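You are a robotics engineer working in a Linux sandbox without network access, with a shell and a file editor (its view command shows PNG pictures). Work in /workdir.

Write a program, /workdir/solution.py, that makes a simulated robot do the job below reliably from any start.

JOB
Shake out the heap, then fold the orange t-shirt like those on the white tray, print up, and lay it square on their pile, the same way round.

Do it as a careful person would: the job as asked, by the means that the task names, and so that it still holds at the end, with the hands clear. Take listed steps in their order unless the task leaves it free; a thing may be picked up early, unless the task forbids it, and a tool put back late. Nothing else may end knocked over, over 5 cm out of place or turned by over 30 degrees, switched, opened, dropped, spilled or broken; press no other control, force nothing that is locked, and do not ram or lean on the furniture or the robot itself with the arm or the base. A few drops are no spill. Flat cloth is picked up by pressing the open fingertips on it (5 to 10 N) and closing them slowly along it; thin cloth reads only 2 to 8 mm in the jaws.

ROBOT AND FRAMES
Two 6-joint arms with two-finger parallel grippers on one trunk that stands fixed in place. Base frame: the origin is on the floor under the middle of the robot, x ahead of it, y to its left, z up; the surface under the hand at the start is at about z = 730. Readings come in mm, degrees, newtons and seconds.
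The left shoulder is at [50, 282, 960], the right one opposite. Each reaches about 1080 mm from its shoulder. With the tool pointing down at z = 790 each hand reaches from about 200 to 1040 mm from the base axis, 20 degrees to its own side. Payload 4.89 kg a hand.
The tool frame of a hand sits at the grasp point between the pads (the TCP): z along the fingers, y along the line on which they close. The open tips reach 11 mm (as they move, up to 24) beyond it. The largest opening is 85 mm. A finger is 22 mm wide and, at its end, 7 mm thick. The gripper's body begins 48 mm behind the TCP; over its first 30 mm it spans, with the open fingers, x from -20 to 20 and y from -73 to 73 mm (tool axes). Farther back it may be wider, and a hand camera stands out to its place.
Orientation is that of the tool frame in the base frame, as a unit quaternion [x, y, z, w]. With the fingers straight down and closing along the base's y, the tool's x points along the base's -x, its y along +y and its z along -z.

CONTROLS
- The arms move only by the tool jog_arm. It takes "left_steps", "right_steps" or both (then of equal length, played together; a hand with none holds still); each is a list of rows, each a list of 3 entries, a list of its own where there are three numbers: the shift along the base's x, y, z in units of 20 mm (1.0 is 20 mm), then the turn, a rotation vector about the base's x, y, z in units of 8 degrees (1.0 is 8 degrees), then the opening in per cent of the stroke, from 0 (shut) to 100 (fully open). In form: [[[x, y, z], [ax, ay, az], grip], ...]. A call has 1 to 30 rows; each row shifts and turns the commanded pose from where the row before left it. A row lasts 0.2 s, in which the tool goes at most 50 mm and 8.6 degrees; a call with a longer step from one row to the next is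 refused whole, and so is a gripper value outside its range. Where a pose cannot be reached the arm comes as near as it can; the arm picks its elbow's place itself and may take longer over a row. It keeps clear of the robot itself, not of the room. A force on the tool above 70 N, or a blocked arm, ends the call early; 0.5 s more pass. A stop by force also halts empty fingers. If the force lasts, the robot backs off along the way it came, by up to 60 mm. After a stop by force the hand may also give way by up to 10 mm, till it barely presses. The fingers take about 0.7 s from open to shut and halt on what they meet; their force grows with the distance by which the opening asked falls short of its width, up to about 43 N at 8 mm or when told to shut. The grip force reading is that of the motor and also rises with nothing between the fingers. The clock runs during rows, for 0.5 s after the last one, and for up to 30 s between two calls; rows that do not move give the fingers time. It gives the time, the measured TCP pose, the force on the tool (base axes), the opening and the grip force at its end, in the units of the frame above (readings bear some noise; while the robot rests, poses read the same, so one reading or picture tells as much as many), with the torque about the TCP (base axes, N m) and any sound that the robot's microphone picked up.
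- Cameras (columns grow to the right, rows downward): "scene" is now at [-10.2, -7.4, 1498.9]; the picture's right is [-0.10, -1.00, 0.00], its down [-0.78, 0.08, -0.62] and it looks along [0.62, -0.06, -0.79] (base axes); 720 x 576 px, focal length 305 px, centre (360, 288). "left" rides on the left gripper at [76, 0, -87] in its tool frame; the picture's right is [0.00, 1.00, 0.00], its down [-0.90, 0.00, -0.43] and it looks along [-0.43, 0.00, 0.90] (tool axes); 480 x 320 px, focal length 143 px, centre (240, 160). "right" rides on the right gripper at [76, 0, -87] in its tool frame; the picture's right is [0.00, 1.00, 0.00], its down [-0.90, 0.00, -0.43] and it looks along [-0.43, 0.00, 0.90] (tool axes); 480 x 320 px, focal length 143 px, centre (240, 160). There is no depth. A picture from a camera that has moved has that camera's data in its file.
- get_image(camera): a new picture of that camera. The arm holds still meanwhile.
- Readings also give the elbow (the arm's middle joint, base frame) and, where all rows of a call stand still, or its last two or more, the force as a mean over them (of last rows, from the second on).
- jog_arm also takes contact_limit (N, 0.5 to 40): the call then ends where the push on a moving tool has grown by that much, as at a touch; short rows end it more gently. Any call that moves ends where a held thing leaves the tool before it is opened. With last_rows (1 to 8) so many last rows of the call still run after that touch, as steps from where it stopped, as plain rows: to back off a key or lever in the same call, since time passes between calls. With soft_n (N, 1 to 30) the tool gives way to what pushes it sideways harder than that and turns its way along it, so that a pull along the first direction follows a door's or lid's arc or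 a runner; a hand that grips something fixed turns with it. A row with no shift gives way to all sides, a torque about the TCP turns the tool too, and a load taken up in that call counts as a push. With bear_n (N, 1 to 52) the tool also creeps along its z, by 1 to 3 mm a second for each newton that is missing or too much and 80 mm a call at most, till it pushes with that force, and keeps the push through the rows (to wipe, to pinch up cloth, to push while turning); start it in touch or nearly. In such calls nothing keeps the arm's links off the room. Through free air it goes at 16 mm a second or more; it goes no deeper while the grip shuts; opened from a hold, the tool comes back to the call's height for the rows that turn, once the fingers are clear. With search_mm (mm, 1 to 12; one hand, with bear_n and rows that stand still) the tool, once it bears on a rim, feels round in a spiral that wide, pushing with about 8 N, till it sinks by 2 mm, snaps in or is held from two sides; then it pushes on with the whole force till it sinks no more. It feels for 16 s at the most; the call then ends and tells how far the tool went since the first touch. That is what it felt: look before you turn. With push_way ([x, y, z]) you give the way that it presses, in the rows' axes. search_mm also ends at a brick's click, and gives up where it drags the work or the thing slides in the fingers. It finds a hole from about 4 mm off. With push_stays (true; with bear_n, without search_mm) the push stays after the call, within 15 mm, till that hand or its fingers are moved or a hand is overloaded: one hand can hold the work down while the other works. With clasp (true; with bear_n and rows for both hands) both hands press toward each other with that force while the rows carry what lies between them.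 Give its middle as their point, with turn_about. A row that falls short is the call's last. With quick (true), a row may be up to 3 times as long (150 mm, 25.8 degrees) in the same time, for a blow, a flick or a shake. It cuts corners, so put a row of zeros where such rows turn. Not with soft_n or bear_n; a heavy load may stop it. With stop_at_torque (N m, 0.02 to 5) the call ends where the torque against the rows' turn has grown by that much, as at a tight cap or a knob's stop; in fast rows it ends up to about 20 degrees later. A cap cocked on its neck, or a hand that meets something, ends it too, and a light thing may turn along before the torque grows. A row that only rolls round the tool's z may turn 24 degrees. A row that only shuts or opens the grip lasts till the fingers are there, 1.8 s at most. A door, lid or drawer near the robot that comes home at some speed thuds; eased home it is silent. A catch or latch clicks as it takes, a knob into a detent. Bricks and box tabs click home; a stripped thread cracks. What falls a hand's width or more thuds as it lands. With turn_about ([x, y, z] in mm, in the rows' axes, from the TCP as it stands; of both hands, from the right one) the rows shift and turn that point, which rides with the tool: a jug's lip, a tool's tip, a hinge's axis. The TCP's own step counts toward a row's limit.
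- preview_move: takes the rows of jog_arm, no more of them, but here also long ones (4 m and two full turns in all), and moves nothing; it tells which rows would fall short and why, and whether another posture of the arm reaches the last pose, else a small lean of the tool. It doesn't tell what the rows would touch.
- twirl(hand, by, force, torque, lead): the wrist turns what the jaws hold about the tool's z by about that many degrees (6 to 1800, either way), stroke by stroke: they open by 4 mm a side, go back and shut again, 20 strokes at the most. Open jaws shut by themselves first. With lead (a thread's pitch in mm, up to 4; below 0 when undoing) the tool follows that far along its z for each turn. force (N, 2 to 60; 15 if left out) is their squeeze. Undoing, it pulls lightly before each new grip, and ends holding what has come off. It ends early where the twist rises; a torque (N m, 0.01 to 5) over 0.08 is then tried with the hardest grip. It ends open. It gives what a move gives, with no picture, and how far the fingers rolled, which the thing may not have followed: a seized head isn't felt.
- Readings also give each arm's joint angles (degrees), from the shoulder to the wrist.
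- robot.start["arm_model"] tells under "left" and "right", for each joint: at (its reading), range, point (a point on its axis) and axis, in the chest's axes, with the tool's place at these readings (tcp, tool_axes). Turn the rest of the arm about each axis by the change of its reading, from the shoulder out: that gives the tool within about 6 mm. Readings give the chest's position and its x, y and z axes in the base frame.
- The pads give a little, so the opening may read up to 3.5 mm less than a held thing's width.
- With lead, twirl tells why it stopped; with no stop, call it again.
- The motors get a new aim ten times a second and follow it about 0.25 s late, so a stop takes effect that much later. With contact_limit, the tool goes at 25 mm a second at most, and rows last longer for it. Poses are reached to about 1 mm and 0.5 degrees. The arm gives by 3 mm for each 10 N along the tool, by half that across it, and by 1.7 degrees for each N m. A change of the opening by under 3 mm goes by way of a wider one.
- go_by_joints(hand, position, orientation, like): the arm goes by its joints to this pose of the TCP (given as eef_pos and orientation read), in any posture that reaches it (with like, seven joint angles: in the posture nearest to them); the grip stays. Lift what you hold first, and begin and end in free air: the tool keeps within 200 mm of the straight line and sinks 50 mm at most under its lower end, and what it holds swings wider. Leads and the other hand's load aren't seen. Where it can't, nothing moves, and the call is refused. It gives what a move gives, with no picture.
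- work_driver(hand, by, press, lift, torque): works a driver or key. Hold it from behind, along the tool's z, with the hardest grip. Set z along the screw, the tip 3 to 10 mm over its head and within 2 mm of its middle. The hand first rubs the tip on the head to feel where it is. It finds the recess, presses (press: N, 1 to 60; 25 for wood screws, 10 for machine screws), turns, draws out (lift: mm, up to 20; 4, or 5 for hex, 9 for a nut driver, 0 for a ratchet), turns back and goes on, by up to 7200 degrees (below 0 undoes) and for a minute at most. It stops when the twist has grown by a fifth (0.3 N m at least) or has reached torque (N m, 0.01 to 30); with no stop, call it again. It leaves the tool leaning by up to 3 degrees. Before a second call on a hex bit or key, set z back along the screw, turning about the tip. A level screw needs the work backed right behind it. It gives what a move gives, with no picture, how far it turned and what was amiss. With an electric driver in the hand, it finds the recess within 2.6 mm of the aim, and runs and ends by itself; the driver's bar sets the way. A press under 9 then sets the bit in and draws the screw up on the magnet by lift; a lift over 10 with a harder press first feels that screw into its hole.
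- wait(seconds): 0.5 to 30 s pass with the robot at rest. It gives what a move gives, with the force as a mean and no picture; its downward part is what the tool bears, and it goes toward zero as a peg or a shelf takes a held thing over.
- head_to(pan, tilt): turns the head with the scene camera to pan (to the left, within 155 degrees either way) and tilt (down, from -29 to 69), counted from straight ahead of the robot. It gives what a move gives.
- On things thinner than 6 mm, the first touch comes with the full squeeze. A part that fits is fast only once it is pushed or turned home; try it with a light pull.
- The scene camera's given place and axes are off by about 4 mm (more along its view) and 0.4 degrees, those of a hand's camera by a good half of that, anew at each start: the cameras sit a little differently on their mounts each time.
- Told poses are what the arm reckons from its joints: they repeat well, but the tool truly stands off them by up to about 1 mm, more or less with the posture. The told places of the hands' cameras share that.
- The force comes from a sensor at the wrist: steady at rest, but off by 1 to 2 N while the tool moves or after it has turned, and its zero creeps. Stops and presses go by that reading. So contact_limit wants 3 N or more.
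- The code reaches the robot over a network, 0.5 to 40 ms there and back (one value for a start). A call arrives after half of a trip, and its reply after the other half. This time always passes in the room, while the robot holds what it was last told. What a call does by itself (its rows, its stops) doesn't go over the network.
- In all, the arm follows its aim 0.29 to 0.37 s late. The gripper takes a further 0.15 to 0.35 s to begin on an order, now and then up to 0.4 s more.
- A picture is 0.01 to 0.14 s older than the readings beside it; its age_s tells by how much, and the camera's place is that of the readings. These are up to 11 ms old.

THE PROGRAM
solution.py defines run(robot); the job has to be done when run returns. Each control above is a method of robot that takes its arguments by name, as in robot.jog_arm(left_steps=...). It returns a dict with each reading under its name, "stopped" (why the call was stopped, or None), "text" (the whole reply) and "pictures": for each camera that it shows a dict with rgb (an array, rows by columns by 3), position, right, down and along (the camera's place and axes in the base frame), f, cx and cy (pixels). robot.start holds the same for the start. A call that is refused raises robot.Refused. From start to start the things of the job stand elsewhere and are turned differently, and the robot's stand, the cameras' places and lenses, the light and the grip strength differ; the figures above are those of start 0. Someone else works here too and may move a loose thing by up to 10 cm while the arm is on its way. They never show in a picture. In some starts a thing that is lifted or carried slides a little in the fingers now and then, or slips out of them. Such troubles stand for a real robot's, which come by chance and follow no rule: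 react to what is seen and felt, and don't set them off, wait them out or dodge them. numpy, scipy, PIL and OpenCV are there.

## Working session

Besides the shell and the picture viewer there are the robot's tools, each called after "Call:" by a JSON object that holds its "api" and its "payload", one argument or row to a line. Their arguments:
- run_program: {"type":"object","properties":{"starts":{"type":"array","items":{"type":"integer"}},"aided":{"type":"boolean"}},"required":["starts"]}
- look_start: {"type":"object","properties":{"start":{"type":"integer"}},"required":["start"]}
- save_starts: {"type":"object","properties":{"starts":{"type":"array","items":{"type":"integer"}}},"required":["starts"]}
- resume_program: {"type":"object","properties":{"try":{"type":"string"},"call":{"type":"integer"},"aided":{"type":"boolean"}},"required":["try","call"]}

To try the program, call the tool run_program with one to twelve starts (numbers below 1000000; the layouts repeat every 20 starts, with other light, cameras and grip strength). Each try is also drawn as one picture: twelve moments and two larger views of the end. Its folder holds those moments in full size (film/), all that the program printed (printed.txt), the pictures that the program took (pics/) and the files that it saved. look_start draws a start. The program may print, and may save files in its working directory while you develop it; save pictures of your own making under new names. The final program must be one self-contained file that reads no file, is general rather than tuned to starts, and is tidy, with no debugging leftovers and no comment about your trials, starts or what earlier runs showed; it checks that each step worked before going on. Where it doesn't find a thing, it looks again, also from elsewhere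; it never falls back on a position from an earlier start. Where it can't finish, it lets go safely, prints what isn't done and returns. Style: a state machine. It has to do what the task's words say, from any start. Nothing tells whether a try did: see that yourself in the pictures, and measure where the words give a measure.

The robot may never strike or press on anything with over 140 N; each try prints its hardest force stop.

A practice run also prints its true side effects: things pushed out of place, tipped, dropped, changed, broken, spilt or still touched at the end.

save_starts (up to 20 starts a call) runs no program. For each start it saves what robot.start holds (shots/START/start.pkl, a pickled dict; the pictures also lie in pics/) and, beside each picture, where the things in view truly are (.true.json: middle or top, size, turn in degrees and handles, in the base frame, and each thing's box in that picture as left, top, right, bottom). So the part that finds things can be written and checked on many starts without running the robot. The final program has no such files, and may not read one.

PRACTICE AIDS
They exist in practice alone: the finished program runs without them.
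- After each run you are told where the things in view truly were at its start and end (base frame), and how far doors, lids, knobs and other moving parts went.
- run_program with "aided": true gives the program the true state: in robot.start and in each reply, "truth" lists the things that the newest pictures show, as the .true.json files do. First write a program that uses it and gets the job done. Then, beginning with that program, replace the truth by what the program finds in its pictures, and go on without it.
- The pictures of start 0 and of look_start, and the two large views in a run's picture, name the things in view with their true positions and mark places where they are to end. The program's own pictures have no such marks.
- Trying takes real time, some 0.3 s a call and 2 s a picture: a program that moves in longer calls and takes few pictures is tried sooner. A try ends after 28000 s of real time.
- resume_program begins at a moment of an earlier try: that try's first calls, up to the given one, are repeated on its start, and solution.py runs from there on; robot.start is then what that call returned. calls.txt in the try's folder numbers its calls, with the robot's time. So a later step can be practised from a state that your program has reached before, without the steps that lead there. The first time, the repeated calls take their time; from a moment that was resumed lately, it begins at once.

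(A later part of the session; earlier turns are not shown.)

```bash
cd /workdir; ls; wc -l src/*; cat src/f_job.py
```

```text
__pycache__
base.py
build.sh
coll.py
exp.py
ids.py
kin.py
mock.py
mock0.py
mont.py
mz.py
ortho.py
pics
pv.py
runs
shots
solution.py
src
start0
t1.py
t2.py
t3.py
t4.py
v
   49 src/a_head.py
  189 src/b_vision.py
   45 src/c_things.py
  171 src/d_arms.py
  129 src/e_plan.py
  289 src/f_job.py
  162 src/z_dbg.py
   20 src/zz_var.py
 1054 total


# ------------------------------------------------------------------------------------- the job

PARKED = stance([[520, 430], [520, -330]], 1110, 100)
HOVER_Z, SHAKE_Z = 850.0, 1275.0
LAY_ANGLE = -70.0
PRESS = 7.0
SHAKE = [(40, -85), (0, 0), (40, -85), (0, 0), (0, 0)]
HEM_DEPTH, FOLD_LEAN, HEM_INSET, OVERFOLD = 35.0, 40.0, 7.0, 30.0
BRUSH, DRAG, SPLAY, SIDE_SPAN, LAY_STEP, FOLD_DEPTH = 25.0, 30.0, 12.0, 330.0, 48.0, 40.0
MOST_SPREADS = 14


class Job:
    """The state machine: each state is a method that returns the next state."""

    def __init__(self, robot):
        self.arms = Arms(robot)
        self.pile = self.pile_z = self.pile_zone = self.table = self.layout = self.stage = None
        self.shirt = self.hold = self.released = self.sides = self.packet = None
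        self.spreads = 0

    # ---- looking

    def look_over(self, hand, point, z, height, yaw):
        """A picture from straight above a point, with the other hand parked."""
        both, k = PARKED.copy(), HANDS.index(hand)
        both[k, XY] = point + (CAMERA_OUT - 0.06 * height) * unit(yaw)
        both[k, Z], both[k, YAW] = z + height - CAMERA_BACK, yaw
        self.arms.move(both)
        return self.arms.picture(hand)

    def measure_pile(self, near):
        """Finds the pile's height by its print, seen from two places, then its outline at that height."""
        guess = self.pile_z or TABLE_Z + 60
        pictures = [self.look_over("right", near + (0, aside), guess, 330, 0) for aside in (-150, 0)]
        around = length(MAP_XY - near) < 260

        def printed(picture, z):
            patches = [patch for patch in View(picture, z).patches(around) if patch.logo is not None]
            if not patches:
                raise Setback("the pile is not in sight")
            return min(patches, key=lambda patch: length(patch.centre - near))

        logos = [(*printed(picture, guess).logo, guess) for picture in pictures]
        self.pile_z = meeting_point(np.array([picture["position"] for picture in pictures]), logos)[2]
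        self.pile = printed_box(printed(pictures[-1], self.pile_z - 6))

    def shirt_in(self, picture, z=TABLE_Z + 4):
        patches = View(picture, z).patches(grown(self.table, 20) & ~self.pile_zone)
        if not patches:
            raise Setback("the shirt is not in sight")
        return patches[0]

    def find_shirt(self):
        """Looks over the table with the hands out of the way, and at a heap from straight above."""
        self.arms.move(PARKED)
        patch = self.shirt_in(self.arms.picture("scene"))
        if patch.area < HEAP_AREA:
            patch = self.shirt_in(self.look_over("left", patch.centre - (15, 0), TABLE_Z, 420, 0), TABLE_Z + 15)
        return patch

    def measure_folded(self, near, angle, z):
        picture = self.look_over("left", near, z, 370, wrap(angle - 90, -180) + 180)
        return Box(self.shirt_in(picture, z), angle)

    def find_corners(self, hold, z=HOVER_Z):
        """Hovers over the hold and finds its corners anew with the hands' cameras."""
        over = stance(hold.corners + 25 * hold.inward, z, 100)
        self.arms.move(shifted(over, up=110), over)
        corners = [corner_in(View(self.arms.picture(hand), TABLE_Z + 8), corner, inward, hold.narrow)
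                   for hand, corner, inward in zip(HANDS, hold.corners, hold.inward)]
        if any(corner is None for corner in corners):
            raise Setback("the cloth is not where it was seen")
        return np.array(corners)

    # ---- handling cloth

    def pinch(self, down, slide=(0.0, 0.0)):
        """Presses the open fingertips on the cloth and closes them; sliding keeps one finger in place."""
        arms = self.arms
        arms.move(shifted(down, up=90), shifted(down, up=24))
        zero, sink = arms.read("wrist_force")[:, 2], 24.0
        for _ in range(8):
            arms.move(shifted(arms.now(), up=-sink), step=13.0)
            missing = PRESS - (arms.read("wrist_force")[:, 2] - zero)
            if (abs(missing) < 2.5).all():
                break
            sink = np.clip(missing / 1.8, -4, 4)
        else:
            raise Setback("the fingertips do not bear on the cloth")
        down = arms.now()
        closing = [shifted(down, np.multiply(slide, share), share, down[:, GRIP] * (1 - share))
                   for share in (0.2, 0.4, 0.6, 0.8, 1, 1)]
        arms.move(*closing, shifted(closing[-1], up=10))
        self.check_hold()

    def check_hold(self):
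        if not self.arms.holding().all():
            raise Setback("the cloth is not in both hands")

    def stretch(self, span, most):
        """Parts the hands in small steps until the cloth between them is taut; gives their distance."""
        arms = self.arms
        centre, zero, pull = arms.now()[:, XY].mean(0), arms.read("wrist_force")[:, 1], 0.0
        while span < most and pull < 1.3:
            span = min(span + (22 if pull < 0.6 else 12), most)
            arms.move(stance(ends(centre, 90, span), SHAKE_Z, 0))
            self.check_hold()
            pull = np.mean((zero - arms.read("wrist_force")[:, 1]) * [1, -1])
        return span - 6 * max(pull - 1.2, 0)

    def let_go(self, way, width=40.0, brush=None):
        """Opens the fingers and draws them off the cloth's edge."""
        brush = BRUSH if brush is None else brush
        opened = shifted(self.arms.now(), grip=width / STROKE * 100)
        clear = shifted(opened, brush * way, 4)
        self.arms.move(opened, clear, shifted(clear, 10 * way, 50), shifted(clear, 10 * way, 130))

    def lay_down(self, points, way, hang, height, drag=0.0, lean=0.0):
        """Lowers the hanging shirt while drawing it along the table, so that it lies out behind the hands."""
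        def at(back, up, tilt):
            return stance(points - back * way, TABLE_Z + up, 0, lean=-tilt * way)

        over = at(hang + drag + 25, max(hang + 40, SHAKE_Z - TABLE_Z), lean)
        self.arms.move(over, over, over, at(hang + drag + 25, hang + 25, lean))
        self.arms.move(at(hang + drag - 140, hang - 110, lean), at(0, height, 0), step=LAY_STEP)
        self.released = points
        self.let_go(way)

    def lay_on_stage(self, span):
        self.lay_down(ends((max(self.stage[0] - 150, 375), self.stage[1]), 90, span), unit(180), 430, 20)

    # ---- states

    def survey(self):
        """Finds the pile, the heap and the free table."""
        self.arms.move(PARKED)
        view = View(self.arms.picture("scene"))
        patches = view.patches(MAP_XY[..., 0] < 1000, 15000)
        piles = [patch for patch in patches if patch.logo is not None and printed_box(patch).fill > 0.85]
        if not piles or len(patches) < 2:
            raise Setback("the pile or the heap is not in sight")
        pile = max(piles, key=lambda patch: printed_box(patch).fill)
        heap = next(patch for patch in patches if patch is not pile)
        self.measure_pile(pile.centre * 0.92)
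        self.pile_zone = grown(pile.mask, 14)
        self.table = bare_table(view, heap)
        free = self.table & ~grown(map_polygon(self.pile.corners), 25)
        middle = np.array([0, SHIRT_LENGTH / 2])
        centre = best_place(free, Frame((0, 0), LAY_ANGLE).world(SHAPE_POINTS - middle), np.array([595, 190]))
        self.layout = Frame(Frame(centre, LAY_ANGLE).world(-middle), LAY_ANGLE)
        self.stage = best_place(free, np.array([[-190, -290], [-190, 290], [250, 0]]), np.array([520, 200]))
        return self.inspect

    def inspect(self):
        """Decides by the shirt's outline whether it can be folded or must be spread again."""
        patch = self.find_shirt()
        fit = self.shirt = ShirtFit(patch)
        in_place = abs(wrap(fit.frame.angle - LAY_ANGLE)) < 15 and length(fit.frame.origin - self.layout.origin) < 90
        if patch.logo is None and in_place and lies_flat(fit, 22 + 8 * max(self.spreads - 3, 0)):
            self.sides = [1, -1]
            return self.fold_side
        for self.hold in holds_for(fit, self.released):
            down = stance(self.hold.corners + 25 * self.hold.inward, TABLE_Z + 20, 50)
            if self.hold.in_reach() and self.arms.can_reach(shifted(down, up=200), down):
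                return self.shake_out
        raise Setback("the shirt is out of reach")

    def shake_out(self):
        """Lifts the shirt by two places on its edge, draws it taut, shakes it and lays it out."""
        hold, arms = self.hold, self.arms
        self.spreads += 1
        heaped, width = hold.kind == "rim", 38 if hold.kind == "side" else 42
        corners = self.find_corners(hold, HOVER_Z + 50 * heaped)
        line = Frame(corners[1], heading(corners[0] - corners[1]))
        into = np.sign(hold.inward.sum(0) @ line.across) * line.across * (not heaped)
        points = corners + hold.inward * ([[18], [25]] if hold.kind == "side" else 25)
        span = max(length(points[0] - points[1]), 150)
        points = ends(points.mean(0), heading(points[0] - points[1]), span)
        self.pinch(stance(points, TABLE_Z + (4 if heaped else 0.5), width / STROKE * 100), into * width / 2)
        most = SIDE_SPAN if hold.kind == "side" else 540
        centre, span = self.stage - (20, 0), np.clip(span - 15, 170, most)
        arms.move(shifted(arms.now(), up=200), stance(ends(centre, 90, span), SHAKE_Z, 0))
        self.check_hold()
        span = self.stretch(span, most)
        taut = stance(ends(centre, 90, span), SHAKE_Z, 0)
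        arms.move(taut, *[shifted(taut, (ahead, 0), up) for ahead, up in SHAKE], step=145.0, quick=True)
        self.check_hold()
        if hold.kind == "side":
            sleeve, hem = self.layout.world([np.subtract(HALF_SHAPE["sleeve"], (37, 0)), np.subtract(HALF_SHAPE["hem"], (37, 18))])
            line = heading(sleeve - hem)
            self.lay_down(ends((sleeve + hem) / 2, line, span), unit(line - 90), 470, 14, DRAG, 30)
        else:
            self.lay_on_stage(span)
        return self.inspect

    def fold_side(self):
        """Turns one side with its sleeve over onto the back."""
        side, fit, arms = self.sides.pop(0), self.shirt, self.arms
        frame, hold = fit.frame, side_hold(fit, side)
        out, line = side * frame.across, frame.angle + 180
        corners = self.find_corners(hold)
        depth = np.array([40.0, HEM_DEPTH])
        width = depth + 2
        anchors = corners - np.outer(depth, out) - np.outer([0, 18], frame.along)
        self.pinch(stance(anchors + np.outer(width / 2, out), TABLE_Z + 0.5, width / STROKE * 100, line),
                   -np.outer(width / 2, out))
        flap = abs(frame.local(hold.corners)[:, 0]) - depth - self.pile.size[0] / 2 + (0, HEM_INSET)
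        over = flap + (10, OVERFOLD)

        def at(inward, height, lean):
            return stance(anchors - np.outer(inward, out), TABLE_Z + height, 0, line, lean * out)

        arms.move(at(over, 0.9 * over + 8, FOLD_LEAN / 2), at(2 * over - 9, 28, FOLD_LEAN),
                  at(2 * flap - 9, np.array([24, 19]), FOLD_LEAN), step=30.0)
        self.check_hold()
        self.let_go(-out, 22)
        return self.fold_side if self.sides else self.fold_half

    def fold_half(self):
        """Carries the shoulders over to the hem, which brings the collar and the print to the top."""
        frame, arms = self.shirt.frame, self.arms
        strip = self.measure_folded(frame.world((0, SHIRT_LENGTH / 2)), frame.angle, TABLE_Z + 10)
        frame, (wide, long) = strip.frame, strip.size
        depth = 50.0
        anchors = frame.world([[side * (wide / 2 - 24), depth - long / 2] for side in (1, -1)])
        self.pinch(stance(anchors - 21 * frame.along, TABLE_Z + 4, 50, splay=SPLAY), 21 * frame.along)
        flap = long / 2 - depth

        def at(onward, height, lean):
            return stance(anchors + onward * frame.along, TABLE_Z + height, 0, lean=-lean * frame.along, splay=SPLAY)

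        arms.move(at(flap, 0.95 * flap + 8, FOLD_LEAN / 2), at(2 * flap - 15, 55, FOLD_LEAN),
                  at(2 * flap - 5, 30, FOLD_LEAN), step=30.0)
        self.check_hold()
        self.let_go(frame.along, 26)
        self.packet = Frame(frame.world((0, long / 4)), frame.angle + 180)
        return self.stack

    def stack(self):
        """Lifts the folded shirt by one end and lays it on the pile."""
        arms = self.arms
        self.measure_pile(self.pile.frame.origin)
        packet = self.measure_folded(self.packet.origin, self.packet.angle, TABLE_Z + 18)
        (wide, long), depth = packet.size, FOLD_DEPTH
        grips = np.array([[side * (wide / 2 - 28), long / 2 - depth] for side in (-1, 1)])
        way, width = -packet.frame.along, depth + 8
        self.pinch(stance(packet.frame.world(grips) - width / 2 * way, TABLE_Z + 4, width / STROKE * 100, splay=SPLAY),
                   width / 2 * way)
        hang, forward = long - 10, -self.pile.frame.along
        raised = stance(packet.frame.world(grips) + 0.8 * hang * way, TABLE_Z + hang + 10, 0, splay=SPLAY)
        grips[:, 1] = long / 2 - 10
        end = stance(self.pile.frame.world(grips), self.pile_z + 16, 0, lean=-26 * forward, splay=SPLAY)
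        start = stance(end[:, XY] + (hang + 25) * forward, self.pile_z + hang + 15, 0, splay=SPLAY)
        over = shifted(start, up=40)
        arms.move(raised, shifted(raised, up=over[0, Z] - raised[0, Z]), over, over, over, step=35.0)
        self.check_hold()
        arms.move(start, end, step=25.0)
        opened = shifted(arms.now(), grip=40)
        arms.move(opened, shifted(opened, 15 * forward, 45), shifted(opened, 70 * forward, 150))
        return self.finish

    def recover(self):
        """Lays down what the hands still hold and draws them clear."""
        arms = self.arms
        now = arms.now()
        if arms.holding().any() and now[:, Z].max() > TABLE_Z + 80:
            self.lay_on_stage(max(length(np.subtract(*now[:, XY])), 220))
        else:
            opened = shifted(now, up=5, grip=60)
            arms.move(opened, shifted(opened, (40, 0), 40), shifted(opened, (60, 0), max(HOVER_Z + 60 - now[:, Z].min(), 40)))
        return self.inspect if self.layout else self.survey

    def finish(self):
        self.arms.move(PARKED)
        return None


def run(robot):
    job = Job(robot)
    state, setbacks = job.survey, 0
    while state and setbacks < 8 and job.spreads <= MOST_SPREADS:
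        try:
            state = state()
        except Setback as setback:
            print(f"{state.__name__}: {setback}")
            state, setbacks = job.recover, setbacks + 1
```

```bash
cd /workdir; cat src/a_head.py src/d_arms.py src/e_plan.py
```

```text
"""Shake out a heaped t-shirt, fold it like those on the pile and lay it on top of them.

Lengths are in mm and angles in degrees, in the robot's base frame.  On the shirt, u runs across
from the centre line and v runs from the top of the collar toward the hem.
"""
import itertools
import math

import cv2
import numpy as np
from scipy.ndimage import gaussian_filter1d
from scipy.spatial import cKDTree
from scipy.spatial.transform import Rotation

HANDS = ("left", "right")
TABLE_Z = 730.0


def unit(angle):
    return np.array([math.cos(math.radians(angle)), math.sin(math.radians(angle))])


def heading(vector):
    return math.degrees(math.atan2(vector[1], vector[0]))


def wrap(angle, middle=0.0):
    return (angle - middle + 180.0) % 360.0 - 180.0 + middle


def length(vector):
    return np.linalg.norm(vector, axis=-1)


class Frame:
    """A place and direction on the table: v runs along `angle`, u a quarter turn left of it."""

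    def __init__(self, origin, angle):
        self.origin, self.angle = np.asarray(origin, float), angle
        self.across, self.along = unit(angle + 90), unit(angle)
        self.axes = np.stack([self.across, self.along])

    def world(self, uv):
        return self.origin + np.asarray(uv, float) @ self.axes

    def local(self, xy):
        return (np.asarray(xy, float) - self.origin) @ self.axes.T




# ------------------------------------------------------------------------------------ the arms
# A stance holds a row for each hand: where its fingertips are, its turn about the upright,
# how far the fingers lean toward +x and +y, and its opening in per cent.

XY, Z, YAW, LEAN, GRIP = slice(0, 2), 2, 3, slice(4, 6), 6
FINGERTIP = 23.0
STROKE = 85.0
CAMERA_OUT, CAMERA_BACK = 76.0, 110.0
SHOULDERS = np.array([[60.0, 420.0, 960.0], [60.0, -420.0, 960.0]])
FINGERS_DOWN = Rotation.from_quat([0, 1, 0, 0])


class Setback(Exception):
    """A step did not go as planned."""


def stance(points, z, grip, line=None, lean=(0.0, 0.0), splay=0.0):
    """Both hands over two points, cameras outward, closing across the line from the right hand to the left.

    Splay leans the wrists apart along that line.
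    """
    points = np.asarray(points, float)
    line = wrap(heading(points[0] - points[1]) if line is None else line, 90)
    both = np.zeros((2, 7))
    both[:, XY], both[:, Z], both[:, GRIP] = points, z, grip
    both[:, LEAN] = lean + np.outer([-splay, splay], unit(line))
    both[:, YAW] = line - 180, line
    return both


def shifted(both, by=(0.0, 0.0), up=0.0, grip=None):
    both = both.copy()
    both[:, XY] += by
    both[:, Z] += up
    if grip is not None:
        both[:, GRIP] = grip
    return both


def ends(centre, line, span):
    """Points for the left and the right hand, so far apart on a line through the centre."""
    return np.asarray(centre, float) + np.outer([0.5, -0.5], unit(line)) * span


def tool_turns(poses):
    lean = np.c_[poses[:, LEAN][:, ::-1] * [1, -1], np.zeros(len(poses))]
    yaw = np.outer(poses[:, YAW], [0, 0, 1])
    return Rotation.from_rotvec(lean, degrees=True) * Rotation.from_rotvec(yaw, degrees=True) * FINGERS_DOWN


def overreach(poses, shoulder):
    """By how many mm the wrist would lie too far out (or, below 0, too near), and the way outward."""
    pointing = tool_turns(poses).apply([0, 0, 1])
    wrist = poses[:, :3] - 265 * pointing - shoulder
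    outward = wrist[:, :2] / length(wrist[:, :2])[:, None]
    lean = np.arctan2((pointing[:, :2] * outward).sum(1), -pointing[:, 2])
    out = np.sqrt(np.maximum(length(wrist[:, :2]) ** 2 - 134 ** 2, 0))
    distance = np.hypot(out - 100 * np.cos(lean), wrist[:, 2] - 100 * np.sin(lean))
    return distance - np.clip(distance, 153, 795), outward


def within_reach(poses, shoulder):
    """The poses, turned back where the wrist would meet its stop and leaning where the arm would not reach."""
    poses, side = poses.copy(), np.sign(shoulder[1])
    out = poses[:, XY] - shoulder[:2]
    swing = -np.degrees(side * np.arctan2(out[:, 1], out[:, 0]) + np.arcsin(np.minimum(134 / length(out), 1)))
    poses[:, YAW] = side * (np.clip(swing + side * poses[:, YAW], -166, 166) - swing)
    for _ in range(20):
        excess, outward = overreach(poses, shoulder)
        poses[:, LEAN] += outward * np.clip(excess / 5, -4, 4)[:, None]
    return poses


def between(first, last, count=60):
    """Stances from one to another; the line between the hands turns and stretches evenly."""
    share = np.linspace(0, 1, count)
    path = first + (last - first) * share[:, None, None]
    lines = [both[0, XY] - both[1, XY] for both in (first, last)]
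    angle = np.radians(np.interp(share, [0, 1], [wrap(heading(line), 90) for line in lines]))
    half = np.c_[np.cos(angle), np.sin(angle)] * np.interp(share, [0, 1], length(lines))[:, None] / 2
    path[:, :, XY] = path[:, :, XY].mean(1, keepdims=True) + np.stack([half, -half], 1)
    return path


class Arms:
    """Moves both hands through stances and takes pictures."""

    def __init__(self, robot):
        self.robot, self.reading = robot, robot.start
        self.grips = np.where(self.read("opening") > 15, self.read("opening") / STROKE * 100, 0).clip(0, 100)

    def read(self, name):
        return np.array([self.reading[f"{hand}_{name}"] for hand in HANDS], float)

    def now(self):
        turns = Rotation.from_quat(self.read("orientation"))
        pointing = turns.apply([0, 0, 1])
        both = np.zeros((2, 7))
        both[:, :3], both[:, GRIP] = self.read("eef_pos") + FINGERTIP * pointing, self.grips
        sideways = np.maximum(length(pointing[:, :2]), 1e-9)
        both[:, LEAN] = pointing[:, :2] * (np.degrees(np.arctan2(sideways, -pointing[:, 2])) / sideways)[:, None]
        joints = self.read("joint angles")
        yaw = (tool_turns(both).inv() * turns).as_rotvec(degrees=True)[:, 2]
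        both[:, YAW] = wrap(-yaw, (joints[:, -1] - joints[:, 0]) * [1, -1])
        return both

    def holding(self):
        return (self.grips == 0) & (self.read("opening") > 1.0)

    def rows(self, stops, step, turn):
        """The rows of jog_arm for each hand that lead through the stops, and where the fingertips end."""
        rows, here = ([], []), self.now()
        for stop in stops:
            path = between(here, stop)
            tracks = [within_reach(path[:, k], SHOULDERS[k]) for k in (0, 1)]
            if not rows[0]:
                tracks = [track + np.outer(np.linspace(1, 0, len(track)), here[k] - track[0])
                          for k, track in enumerate(tracks)]
            effort = np.max([np.maximum(length(shift) / step, length(spin) / turn)
                             for shift, spin in map(self.steps, tracks)], 0)
            done = np.r_[0, np.cumsum(effort + 1e-6)]
            marks = np.linspace(0, done[-1], math.ceil(done[-1]) + 1)
            for hand_rows, track, grip in zip(rows, tracks, stop[:, GRIP].round(1).tolist()):
                poses = np.stack([np.interp(marks, done, column) for column in track.T], 1)
                for shift, spin in zip(*self.steps(poses)):
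                    hand_rows.append([(shift / 20).round(4).tolist(), (spin / 8).round(4).tolist(), grip])
            here = stop
        return rows

    @staticmethod
    def steps(poses):
        turns = tool_turns(poses)
        centres = poses[:, :3] - FINGERTIP * turns.apply([0, 0, 1])
        return np.diff(centres, axis=0), (turns[1:] * turns[:-1].inv()).as_rotvec(degrees=True)

    def jog(self, left, right, **options):
        """Plays the rows; tells why they were stopped, or None."""
        for first in range(0, len(left), 30):
            part = left[first:first + 30], right[first:first + 30]
            try:
                self.reading = self.robot.jog_arm(left_steps=part[0], right_steps=part[1], **options)
            except self.robot.Refused as refusal:
                raise Setback(f"a move was refused: {refusal}") from refusal
            if self.reading["stopped"]:
                return self.reading["stopped"]
            self.grips = np.array([hand_rows[-1][2] for hand_rows in part])
        return None

    def move(self, *stops, step=48.0, **options):
        """Goes through the stances and checks that the last one was reached."""
        stopped = self.jog(*self.rows(stops, step, 25.0 if options.get("quick") else 8.3), **options)
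        if stopped:
            raise Setback(f"a move was stopped: {stopped}")
        if not options and length(self.now()[:, :3] - stops[-1][:, :3]).max() > 15:
            raise Setback("an arm fell short")

    def can_reach(self, *stops):
        left, right = self.rows(stops, 200.0, 30.0)
        return "short" not in self.robot.preview_move(left_steps=left[:30], right_steps=right[:30])["text"]

    def picture(self, camera):
        picture = dict(self.robot.get_image(camera=camera)["pictures"][camera])
        for name in ("position", "right", "down", "along"):
            picture[name] = np.asarray(picture[name], float)
        if camera in HANDS:
            row, column = np.indices(picture["rgb"].shape[:2])
            below, aside = row - picture["cy"], abs(column - picture["cx"])
            picture["clear"] = ((below < 16) | (below < 62) & (aside > 105)).astype(np.uint8)
        return picture


# ------------------------------------------------------------------------------------ planning

HEAP_AREA = 45000


class Hold:
    """Two places on the cloth's edge, for the left and the right hand, each with its way into the cloth."""

    def __init__(self, kind, corners, inward, narrow=0.006):
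        self.kind, self.narrow = kind, narrow
        self.corners, self.inward = np.array(corners, float), np.array(inward, float)
        self.span = length(self.corners[0] - self.corners[1])

    def swapped(self):
        return Hold(self.kind, self.corners[::-1], self.inward[::-1], self.narrow)

    def natural(self):
        """The same hold with the left hand on the left."""
        return self if self.corners[0, 1] > self.corners[1, 1] else self.swapped()

    def in_reach(self):
        both = stance(self.corners + 25 * self.inward, TABLE_Z, 0)
        upright = all(abs(overreach(both[k:k + 1], SHOULDERS[k])[0][0]) < 12 for k in (0, 1))
        return upright and -25 < both[1, YAW] < 215


MARKS = {"sleeve": ((1, 0), 0.003), "hem": ((1, 1), 0.006), "shoulder": ((0, -1), 0.06)}


def mark(fit, name, side):
    """Where a corner of the shirt lies on one side, in (u, v), and the way from it into the cloth."""
    way, narrow = MARKS[name]
    near = (125, 34) if name == "shoulder" else HALF_SHAPE[name]
    way = np.multiply(way, (side, 1))
    return fit.outermost(np.multiply(near, (side, 1)), way, narrow), -way / length(way)


def hold_on(fit, kind, *names_and_sides):
    corners, inward = zip(*[mark(fit, name, side) for name, side in names_and_sides])
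    return Hold(kind, fit.frame.world(corners), inward @ fit.frame.axes, 0.004)


def side_hold(fit, side):
    return hold_on(fit, "side", ("sleeve", side), ("hem", side))


def shortfalls(fit):
    """By how many mm each sleeve, each side of the body and the hem are shorter than on a flat shirt."""
    sleeves, hems, tops = [np.array([mark(fit, name, side)[0] for side in (1, -1)]) for name in MARKS]
    return (HALF_SHAPE["sleeve"][0] - abs(sleeves[:, 0]), SHIRT_LENGTH - 33 - (hems - tops)[:, 1],
            2 * SHIRT_HALF_WIDTH - length(hems[0] - hems[1]))


def lies_flat(fit, slack):
    sleeves, body, hem = shortfalls(fit)
    return fit.overlap > 0.95 - slack / 500 and max(*sleeves, *body, hem) < slack


def corner_holds(patch, released):
    """Pairs of pointed places, those first that are most likely neighbouring corners of the shirt."""
    cloth, options = MAP_XY[patch.mask][::7], []
    for first, second in itertools.combinations(tips_of(patch), 2):
        hold = Hold("corners", [first[0], second[0]], [first[1], second[1]]).natural()
        line = Frame(hold.corners[0], heading(hold.corners[0] - hold.corners[1]))
        beyond = (line.local(cloth)[:, 0] > 0).mean()
        score = -abs(hold.span - 335) / 120 - 5 * min(beyond, 1 - beyond)
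        score -= sum(max(tip[2] - 100, 0) / 50 for tip in (first, second))
        if released is not None:
            line = Frame(released[0], heading(released[0] - released[1]))
            depth = abs(line.local(hold.corners)[:, 0]) / max(abs(line.local(cloth)[:, 0]).max(), 100)
            score += 1.5 * depth.max() + depth.min()
        if hold.span > 200:
            options.append((score, hold))
    return [hold for _, hold in sorted(options, key=lambda option: -option[0])]


def rim_holds(patch):
    """Pairs of opposite places on the rim of a heap, the widest first."""
    holds = []
    for line in range(30, 151, 10):
        way = unit(line)
        out, aside = (patch.outline - patch.centre) @ way, (patch.outline - patch.centre) @ unit(line + 90)
        corners = [patch.outline[np.argmax(sign * out - 0.006 * aside ** 2)] for sign in (1, -1)]
        holds.append(Hold("rim", corners, [-way, way]))
    return sorted(holds, key=lambda hold: -hold.span)


def holds_for(fit, released):
    """The holds that would help to spread the shirt, the most useful first."""
    holds = []
    if fit.overlap > 0.72:
        sleeves, _, hem = shortfalls(fit)
        right = 1 if fit.patch.logo is None else -1
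        first = right if sleeves[(1 - right) // 2] < 25 else -right
        holds += [side_hold(fit, side) for side in (first, -first) if sleeves[(1 - side) // 2] < 85]
        if hem < 60:
            hold = hold_on(fit, "corners", ("hem", 1), ("hem", -1)).natural()
            holds += [hold, hold.swapped()]
    if fit.patch.area > HEAP_AREA:
        holds += corner_holds(fit.patch, released)
    return holds + rim_holds(fit.patch)


def corner_in(view, near, inward, narrow, radius=65.0):
    """The outermost cloth near an expected corner, or None if the view shows no corner there."""
    points = MAP_XY[grown(grown(view.orange, -2), 2) & (length(MAP_XY - near) < radius)]
    if len(points) < 60:
        return None
    aside, out = Frame(near, heading(-inward)).local(points).T
    corner = points[np.argsort(narrow * aside ** 2 - out)[:4]].mean(0) - inward * CELL
    return corner if length(corner - near) < radius - 10 else None


def best_place(free, shape, wanted):
    """The point near the wanted one about which a shape lies well within the free table."""
    room = cv2.distanceTransform(free.astype(np.uint8), cv2.DIST_L2, 5) * CELL
    room -= cv2.distanceTransform((~free).astype(np.uint8), cv2.DIST_L2, 5) * CELL
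    places = wanted + np.mgrid[-160:161:10, -160:161:10].reshape(2, -1).T
    margin = np.minimum(map_value(room, places[:, None] + shape).min(1), 40)
    return places[np.argmax(margin - 0.15 * length(places - wanted))]


def meeting_point(cameras, points):
    """Where the sight lines from the cameras through the points come nearest to each other."""
    ways = np.asarray(points) - cameras
    across = [np.eye(3) - np.outer(way, way) / (way @ way) for way in ways]
    return np.linalg.solve(sum(across), sum(a @ camera for a, camera in zip(across, cameras)))
```

```bash
cd /workdir; cat src/b_vision.py src/c_things.py src/z_dbg.py src/zz_var.py build.sh
```

```text
# ---------------------------------------------------------------------------------- pictures

CELL = 2.0
MAP_ORIGIN = np.array([100.0, -800.0])
MAP_XY = MAP_ORIGIN + CELL * np.stack(np.indices((550, 800)), -1)


def to_cell(xy):
    """Map coordinates (column, row) of points on the table."""
    return ((np.asarray(xy, float) - MAP_ORIGIN) / CELL)[..., ::-1]


def map_value(layer, xy):
    column, row = np.moveaxis(np.round(to_cell(xy)).astype(int), -1, 0)
    return layer[np.clip(row, 0, layer.shape[0] - 1), np.clip(column, 0, layer.shape[1] - 1)]


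def map_polygon(points):
    layer = np.zeros(MAP_XY.shape[:2], np.uint8)
    cv2.fillPoly(layer, [np.round(to_cell(points) * 8).astype(np.int32)], 1, shift=3)
    return layer > 0


def grown(mask, by):
    """The mask widened by so many mm, or narrowed if that is negative."""
    size = 2 * round(abs(by) / CELL) + 1
    disc = cv2.getStructuringElement(cv2.MORPH_ELLIPSE, (size, size))
    return (cv2.dilate if by > 0 else cv2.erode)(mask.astype(np.uint8), disc) > 0


def project(picture, points):
    """Pixels (column, row) of points in the base frame."""
    ray = np.asarray(points, float) - picture["position"]
    depth = np.maximum(ray @ picture["along"], 1.0)
    column = picture["cx"] + picture["f"] * (ray @ picture["right"]) / depth
    row = picture["cy"] + picture["f"] * (ray @ picture["down"]) / depth
    return np.stack([column, row], -1) - 0.5


def resample(polygon, step=4.0):
    """Evenly spaced points round a closed polygon, anticlockwise, with their outward normals."""
    if cv2.contourArea(polygon.astype(np.float32), True) < 0:
        polygon = polygon[::-1]
    ring = np.vstack([polygon, polygon[:1]])
    run = np.r_[0, np.cumsum(length(np.diff(ring, axis=0)))]
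    at = np.linspace(0, run[-1], max(12, round(run[-1] / step)), endpoint=False)
    points = np.stack([np.interp(at, run, ring[:, k]) for k in (0, 1)], 1)
    tangent = np.roll(points, -2, 0) - np.roll(points, 2, 0)
    tangent /= np.maximum(length(tangent), 1e-6)[:, None]
    return points, tangent[:, ::-1] * [1, -1]


class Patch:
    """A connected piece of orange cloth on a map, with the print that shows on it."""

    def __init__(self, contour, orange):
        self.mask = cv2.drawContours(np.zeros(orange.shape, np.uint8), [contour], 0, 1, -1) > 0
        outline = MAP_ORIGIN + CELL * contour[:, 0, ::-1].astype(float)
        self.outline, self.normals = resample(gaussian_filter1d(outline, 1.5, axis=0, mode="wrap"))
        self.outline += self.normals * CELL / 2
        self.area = self.mask.sum() * CELL ** 2
        self.centre = MAP_XY[self.mask].mean(0)
        self.logo = None
        count, _, stats, centres = cv2.connectedComponentsWithStats((self.mask & ~orange).astype(np.uint8))
        if count > 1:
            biggest = 1 + np.argmax(stats[1:, cv2.CC_STAT_AREA])
            if stats[biggest, cv2.CC_STAT_AREA] * CELL ** 2 > 1800:
                self.logo = MAP_ORIGIN + CELL * centres[biggest, ::-1]


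class View:
    """A picture laid out as a map on a level plane, or on any other plane given by its points."""

    def __init__(self, picture, z=TABLE_Z + 4, points=None):
        if points is None:
            points = np.dstack([MAP_XY, np.full(MAP_XY.shape[:2], z)])
        pixels = project(picture, points).astype(np.float32)
        rgb = cv2.GaussianBlur(picture["rgb"].astype(np.float32), (0, 0), 0.5)
        clear = picture.get("clear", np.ones(rgb.shape[:2], np.uint8))
        self.rgb = cv2.remap(rgb, pixels, None, cv2.INTER_LINEAR)
        self.seen = cv2.remap(clear, pixels, None, cv2.INTER_NEAREST) > 0
        red, green = self.rgb[..., 0], self.rgb[..., 1]
        self.orange = self.seen & (red - green > 0.17 * (red + green) + 3)

    def patches(self, within, least_area=6000):
        """The pieces of orange cloth inside a region, largest first."""
        orange = self.orange & within
        closed = grown(grown(orange, 2), -2).astype(np.uint8)
        contours, _ = cv2.findContours(closed, cv2.RETR_EXTERNAL, cv2.CHAIN_APPROX_NONE)
        found = [Patch(c, orange) for c in contours if cv2.contourArea(c) * CELL ** 2 > least_area]
        return sorted(found, key=lambda patch: -patch.area)

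    def shift_of(self, patch, near, radius=90.0, search=30.0):
        """How far this view shows the patch moved near a point, and the share that then differs."""
        column, row = np.round(to_cell(near)).astype(int)
        r, s = round(radius / CELL), round(search / CELL)

        def window(layer, half):
            return cv2.getRectSubPix(layer.astype(np.float32), (2 * half + 1,) * 2, (float(column), float(row)))

        weight = window(self.seen & (length(MAP_XY - near) < radius), r)
        now, before = window(self.orange, r), window(patch.mask, r + s)
        differ = cv2.matchTemplate(before, weight * (1 - 2 * now), cv2.TM_CCORR) + (weight * now).sum()
        differ /= max(weight.sum(), 1.0)
        shifts = (s - np.stack(np.indices(differ.shape), -1)) * CELL
        best = np.unravel_index(np.argmin(differ + 3e-4 * length(shifts)), differ.shape)
        return shifts[best], float(differ[best])


# --------------------------------------------------------------------------- the shirt's shape

HALF_SHAPE = {"neck": (52, 0), "shoulder": (150, 46), "sleeve": (262, 140), "cuff": (206, 214),
              "armpit": (170, 203), "hem": (173, 478)}
SHIRT_HALF_WIDTH, SHIRT_LENGTH = HALF_SHAPE["hem"]
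HALF_OUTLINE = np.array(list(HALF_SHAPE.values()), float)
SHAPE = np.vstack([HALF_OUTLINE, HALF_OUTLINE[::-1] * [-1, 1], [[0, 14]]])
SHAPE_POINTS, SHAPE_NORMALS = resample(SHAPE, 8.0)


class ShirtFit:
    """The flat shirt's outline, laid where it best follows the outline of a patch."""

    def __init__(self, patch, guess=None):
        self.patch, self.tree = patch, cKDTree(patch.outline)
        frames = [self.settle(frame) for frame in ([guess] if guess else self.proposals())]
        self.frame = max(frames, key=self.merit)
        self.followed = self.pairs(self.frame, 13.0)[0]
        flat = map_polygon(self.frame.world(SHAPE))
        self.overlap = (flat & patch.mask).sum() / (flat | patch.mask).sum()

    def proposals(self, count=10):
        """The places on which most pairs of like-facing outline points agree."""
        points, normals = self.patch.outline[::2], self.patch.normals[::2]
        peaks = []
        for angle in range(0, 360, 4):
            axes = Frame((0, 0), angle).axes
            i, j = np.nonzero(normals @ (SHAPE_NORMALS @ axes).T > 0.96)
            middle = np.array([0, SHIRT_LENGTH / 2])
            bins = (points[i] - (SHAPE_POINTS[j] - middle) @ axes - self.patch.centre) / 6 + 60
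            bins = bins[((bins >= 0) & (bins < 120)).all(1)].astype(int)
            votes = np.bincount(bins[:, 0] * 120 + bins[:, 1], minlength=120 * 120).reshape(120, 120)
            votes = cv2.GaussianBlur(votes.astype(np.float32), (0, 0), 1.2)
            peak = np.array(np.unravel_index(votes.argmax(), votes.shape))
            peaks.append((votes.max(), Frame(self.patch.centre + (peak - 59.5) * 6 - middle @ axes, angle)))
        tops = [peak for k, peak in enumerate(peaks) if peak[0] >= max(peaks[k - 1][0], peaks[(k + 1) % len(peaks)][0])]
        return [frame for _, frame in sorted(tops, key=lambda peak: -peak[0])[:count]]

    def pairs(self, frame, within):
        gap, nearest = self.tree.query(frame.world(SHAPE_POINTS))
        alike = ((SHAPE_NORMALS @ frame.axes) * self.patch.normals[nearest]).sum(1) > 0.7
        return (gap < within) & alike, nearest

    def settle(self, frame):
        for within in (25, 20, 15, 12, 10, 10):
            good, nearest = self.pairs(frame, within)
            if good.sum() < 8:
                break
            points, normals = frame.world(SHAPE_POINTS[good]), self.patch.normals[nearest[good]]
            pivot = points.mean(0)
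            arm = (points - pivot) / 200
            rows = np.c_[normals, arm[:, 0] * normals[:, 1] - arm[:, 1] * normals[:, 0]]
            gaps = ((self.patch.outline[nearest[good]] - points) * normals).sum(1)
            step = np.linalg.solve(rows.T @ rows + 0.3 * np.eye(3), rows.T @ gaps)
            turned = Frame(pivot + step[:2], frame.angle + math.degrees(step[2] / 200))
            frame = Frame(turned.world(Frame(pivot, frame.angle).local(frame.origin)), turned.angle)
        return frame

    def merit(self, frame):
        outside = self.patch.mask & ~map_polygon(frame.world(SHAPE))
        return self.pairs(frame, 10.0)[0].sum() * 8.0 - outside.sum() * CELL ** 2 / 80

    def outermost(self, near, way, narrow=0.004):
        """The outline's point that lies farthest out in a direction, about a place; all in (u, v)."""
        points = self.frame.local(self.patch.outline)
        aside, out = Frame(near, heading(way)).local(points).T
        return points[np.argmax(out - narrow * aside ** 2)]


def tips_of(patch, span=9):
    """The pointed places of a patch's outline: position, inward direction and angle."""
    points = patch.outline
    ahead, behind = np.roll(points, -span, 0) - points, np.roll(points, span, 0) - points
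    cross = ahead[:, 0] * behind[:, 1] - ahead[:, 1] * behind[:, 0]
    angle = np.degrees(np.arctan2(cross, (ahead * behind).sum(1))) % 360
    sharpest = np.min([np.roll(angle, k) for k in range(-span, span + 1)], 0)
    inward = (ahead + behind) / np.maximum(length(ahead + behind), 1e-6)[:, None]
    return [(points[k], inward[k], angle[k]) for k in np.nonzero((angle == sharpest) & (angle < 145))[0]]




# ------------------------------------------------------------------- folded things and the table

class Box:
    """The rectangle that a folded patch forms; its frame sits in the middle, v as near `angle` as may be."""

    def __init__(self, patch, angle):
        self.patch = patch
        facing = np.degrees(np.arctan2(patch.normals[:, 1], patch.normals[:, 0]))
        turns = angle + np.arange(-45.0, 45.0, 0.5)
        off = wrap(4 * (facing - turns[:, None])) / 4
        frame = Frame(patch.centre, turns[np.exp(-(off / 7) ** 2).sum(1).argmax()])
        points, normals = frame.local(patch.outline), patch.normals @ frame.axes.T

        def edge(axis, sign, rank):
            facing_it = sign * normals[:, axis] > 0.7
            return sign * np.percentile(sign * points[facing_it, axis], rank)

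        low, high = np.array([edge(0, -1, 50), edge(1, -1, 80)]), np.array([edge(0, 1, 50), edge(1, 1, 50)])
        self.frame, self.size = Frame(frame.world((low + high) / 2), frame.angle), high - low
        self.stick_out = float(np.maximum(points - high, low - points).max())
        self.corners = self.frame.world(self.size / 2 * [[-1, -1], [1, -1], [1, 1], [-1, 1]])
        inside = map_polygon(self.corners)
        self.fill = (inside & patch.mask).sum() / (inside | patch.mask).sum()


def printed_box(patch):
    """The box of a shirt folded print up, v running from its collar to the fold; the print is nearer the fold."""
    if patch.logo is None:
        return None
    return Box(patch, heading(patch.logo - Box(patch, 0.0).frame.origin))


def bare_table(view, around):
    """The evenly coloured part of a map that surrounds a patch, with the patch itself."""
    shade = cv2.GaussianBlur(np.log(view.rgb + 10), (0, 0), 1.5)
    slope = np.hypot(*np.gradient(shade, axis=(0, 1))).max(-1) / CELL
    tint = shade[..., 1] - shade[..., 2]
    beside = grown(around.mask, 70) & ~grown(around.mask, 30)
    even = view.seen & (slope < 0.008) & (abs(tint - np.median(tint[beside])) < 0.1) & ~view.orange
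    _, labels = cv2.connectedComponents(grown(even, -8).astype(np.uint8))
    votes = np.bincount(labels[beside], minlength=2)
    table = grown(labels == 1 + votes[1:].argmax(), 12) | grown(around.mask, 30)
    return grown(grown(table, 30), -30)


# ===================================================================== DEBUG LAYER (experiments)
import time as _time, traceback as _tb, pickle as _pickle
_IDS = {0: 575.4, 1: 535.1, 2: 547.3, 3: 654.6, 4: 624.2, 5: 604.2, 6: 582.7, 7: 625.7, 8: 614.4, 9: 630.0, 10: 631.2, 11: 633.8, 12: 637.1, 13: 621.3, 14: 571.7, 15: 641.9, 16: 648.8, 17: 510.4, 18: 526.3, 19: 550.5}
_D = {"n": 0, "clock": 0.0, "truth": None, "pic": None, "calls": 0}


def _log(*a):
    with open("log.txt", "a") as f:
        print(_time.strftime("%X"), "t=%.1f #%d" % (_D["clock"], _D["calls"]), *a, file=f)


def _r(x):
    return np.round(np.asarray(x, float), 1).tolist()


def _draw(name, view, centre, half=(300, 330), lines=(), dots=(), text="", scale=1.0):
    im = np.ascontiguousarray(np.clip(view.rgb, 0, 255).astype(np.uint8)[..., ::-1])
    im = cv2.resize(im, None, fx=scale, fy=scale, interpolation=cv2.INTER_CUBIC)
    px = lambda p: np.round((to_cell(p) + 0.5) * scale - 0.5).astype(np.int32)
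    for l, c in lines:
        cv2.polylines(im, [px(l)], True, c, 1)
    for d, c in dots:
        cv2.circle(im, tuple(px(d).tolist()), 3, c, -1)
    c = px(centre); h = (np.array(half) / CELL * scale).astype(int)
    im = cv2.getRectSubPix(im, (2 * int(h[1]), 2 * int(h[0])), (float(c[0]), float(c[1])))[::-1, ::-1].copy()
    for k, t in enumerate(text.split("\n")):
        cv2.putText(im, t, (3, 12 + 13 * k), 0, 0.42, (255, 0, 0), 1)
    _D["n"] += 1
    cv2.imwrite("d%02d_%s.png" % (_D["n"], name), im)


def _snap(job, name, cams=("scene",)):
    for cam in cams:
        p = job.arms.robot.get_image(camera=cam)["pictures"][cam]
        _D["n"] += 1
        cv2.imwrite("d%02d_%s_%s.png" % (_D["n"], name, cam), np.ascontiguousarray(p["rgb"][..., ::-1]))


class _Stop(Exception):
    pass


class _Spy:
    def __init__(self, robot):
        self._r, self.start, self.Refused = robot, robot.start, robot.Refused

    def __getattr__(self, name):
        def call(**kw):
            out = getattr(self._r, name)(**kw)
            _D["calls"] += 1
            _D["clock"] = out.get("clock", _D["clock"])
            if name == "get_image":
                _D["pic"] = out["pictures"][kw["camera"]]
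                T = [x for x in (out.get("truth") or []) if "club" in x["name"]]
                _D["truth"] = T[0] if T else None
                _log("  pic", kw["camera"], T and {k: T[0].get(k) for k in ("own_corners", "neck", "lies_open", "top_z", "centre", "corners")})
            elif name == "jog_arm":
                _log("  jog", len(kw["left_steps"]), {k: v for k, v in kw.items() if "steps" not in k}, out["stopped"] or "",
                     *[(out[h + "_eef_pos"], out[h + "_opening"], out[h + "_wrist_force"]) for h in HANDS],
                     "TEXT " + out["text"].replace("\n", " | ") if out["stopped"] or "reach" in out.get("text", "") or "short" in out.get("text", "") else "")
            elif name == "preview_move":
                _log("  preview", out["text"][:200].replace("\n", " | "))
            return out
        return call


def _after(cls, name, hook):
    inner = getattr(cls, name)

    def outer(self, *a, **kw):
        out = inner(self, *a, **kw)
        hook(self, out, *a)
        return out
    outer.__name__ = name
    setattr(cls, name, outer)


def _before(cls, name, hook):
    inner = getattr(cls, name)

    def outer(self, *a, **kw):
        hook(self, *a)
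        return inner(self, *a, **kw)
    outer.__name__ = name
    setattr(cls, name, outer)


def _inspected(job, out):
    fit = job.shirt
    sl, body, hem = shortfalls(fit)
    text = "%d/%d ov %.2f fol %.2f A %d logo %d\nbody %s hem %.0f sl %s\n%s %s" % (_D["id"], job.spreads, fit.overlap, fit.followed.mean(), fit.patch.area / 1000, fit.patch.logo is not None,
        body.round().astype(int), hem, sl.round().astype(int), out.__name__, job.hold.kind if out.__name__ == "shake_out" else "")
    _log("INSPECT", text.replace("\n", " "), _r(fit.frame.origin), round(fit.frame.angle, 1))
    dots = []
    if _D["truth"] and _D["truth"].get("own_corners"):
        dots += [(np.array(k[:2]), (255, 255, 255) if i < 2 else (0, 0, 0)) for i, k in enumerate(_D["truth"]["own_corners"])]
    lines = [(fit.frame.world(SHAPE), (255, 255, 0))] if fit.overlap > 0.7 else []
    if out.__name__ == "shake_out":
        lines.append((job.hold.corners, (255, 0, 255)))
        dots.append((job.hold.corners[0], (255, 0, 0)))
    _draw("inspect", View(_D["pic"]), (560, 200), (340, 380), lines, dots, text, 0.8)


def _measured(job, box, near, angle, z):
    text = "%d size %s out %.0f fill %.2f" % (_D["id"], _r(box.size), box.stick_out, box.fill)
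    _log("FOLDED", text, _r(box.frame.origin), box.frame.angle)
    _draw("folded", View(_D["pic"], z), box.frame.origin, (220, 300), [(box.corners, (255, 255, 0))], (), text, 1.5)


def _piled(job, out, near):
    _log("PILE", _r(job.pile.frame.origin), round(job.pile.frame.angle, 1), _r(job.pile.size), round(job.pile_z, 1), "out %.0f" % job.pile.stick_out)


def _finished(job):
    p = job.look_over("right", job.pile.frame.origin, job.pile_z, 330, 0)
    _draw("final", View(p, job.pile_z + 14), job.pile.frame.origin, (200, 200), [(job.pile.corners, (255, 255, 0))], (), str(_D["id"]), 2.0)


def _profile(job, name, frame, z):
    """side view from the left hand, leaning"""
    both = PARKED.copy()
    both[0, XY], both[0, Z], both[0, YAW], both[0, LEAN] = frame.origin + (0, 235), z + 15, -90, (0, -35)
    job.arms.move(shifted(both, up=np.array([200, 0])), both)
    _snap(job, name, ("left",))
    job.arms.move(shifted(both, up=np.array([200, 0])))


def _state(name):
    def hook(job):
        _log("STATE", name)
        if _D["clock"] > _D.get("cap", 1e9) and name == "shake_out" or _D["clock"] > _D.get("cap", 1e9) + 40 and name in ("inspect", "survey"):
            raise _Stop()
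    return hook


_after(Job, "inspect", _inspected)
_after(Job, "measure_folded", _measured)
_after(Job, "measure_pile", _piled)
_after(Job, "survey", lambda job, out: _log("LAYOUT", _r(job.layout.origin), _r(job.stage)))
_after(Job, "find_corners", lambda job, out, hold, *a: _log("CORNERS", _r(hold.corners), _r(out - hold.corners)))
_after(Job, "stretch", lambda job, out, *a: _log("STRETCH", round(out)))
_before(Job, "recover", lambda job: _snap(job, "recover"))
_before(Job, "finish", _finished)
_before(Job, "finish", lambda job: _profile(job, "profile", job.pile.frame, job.pile_z))
for _n in ("survey", "inspect", "shake_out", "fold_side", "fold_half", "stack", "recover", "finish"):
    _before(Job, _n, _state(_n))
_run = run


def run(robot):
    _D["id"] = min(_IDS, key=lambda s: abs(_IDS[s] - robot.start["left_eef_pos"][0]))
    _variant(_D["id"])
    try:
        _run(_Spy(robot))
    except _Stop:
        _log("CAPPED")
    except Exception:
        _log(_tb.format_exc())
        print(_tb.format_exc()[-600:])
    _log("END")


def _variant(s):
    g = globals()
    _D["cap"] = 175
    g["SIDE_SPAN"] = (318.0, 336.0)[s % 2]
    g["DRAG"] = (5.0, 35.0)[s // 2 % 2]
    g["LAY_STEP"] = (48.0, 30.0, 48.0)[s % 3]
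    g["HEM_DEPTH"] = (35.0, 26.0)[s // 3 % 2]
    g["HEM_INSET"] = (0.0, 7.0)[s % 2]
    g["OVERFOLD"] = (30.0, 15.0)[s // 2 % 2]
    g["FOLD_DEPTH"] = (40.0, 28.0)[s // 4 % 2]
    _log("VARIANT", s, SIDE_SPAN, DRAG, LAY_STEP, HEM_DEPTH, HEM_INSET, OVERFOLD, FOLD_DEPTH)


_before(Job, "lay_down", lambda job, *a: _snap(job, "hang"))
_after(Job, "fold_side", lambda job, out: job.measure_folded(job.shirt.frame.world((0, 240)), job.shirt.frame.angle, 740) if job.sides else None)
_after(Job, "check_hold", lambda job, out: _snap(job, "carry") if job.packet is not None and job.arms.now()[0, Z] > 900 else None)
_flat = lies_flat
lies_flat = lambda fit, slack: _flat(fit, 30 if slack < 25 else 40 if slack < 35 else 65)
#!/bin/sh
cd /workdir
if [ "$1" = final ]; then cat src/[a-f]_*.py > solution.py; else cat src/[a-f]_*.py src/z_dbg.py src/zz_var.py > solution.py; fi
python3 -m py_compile solution.py && wc -l solution.py
```

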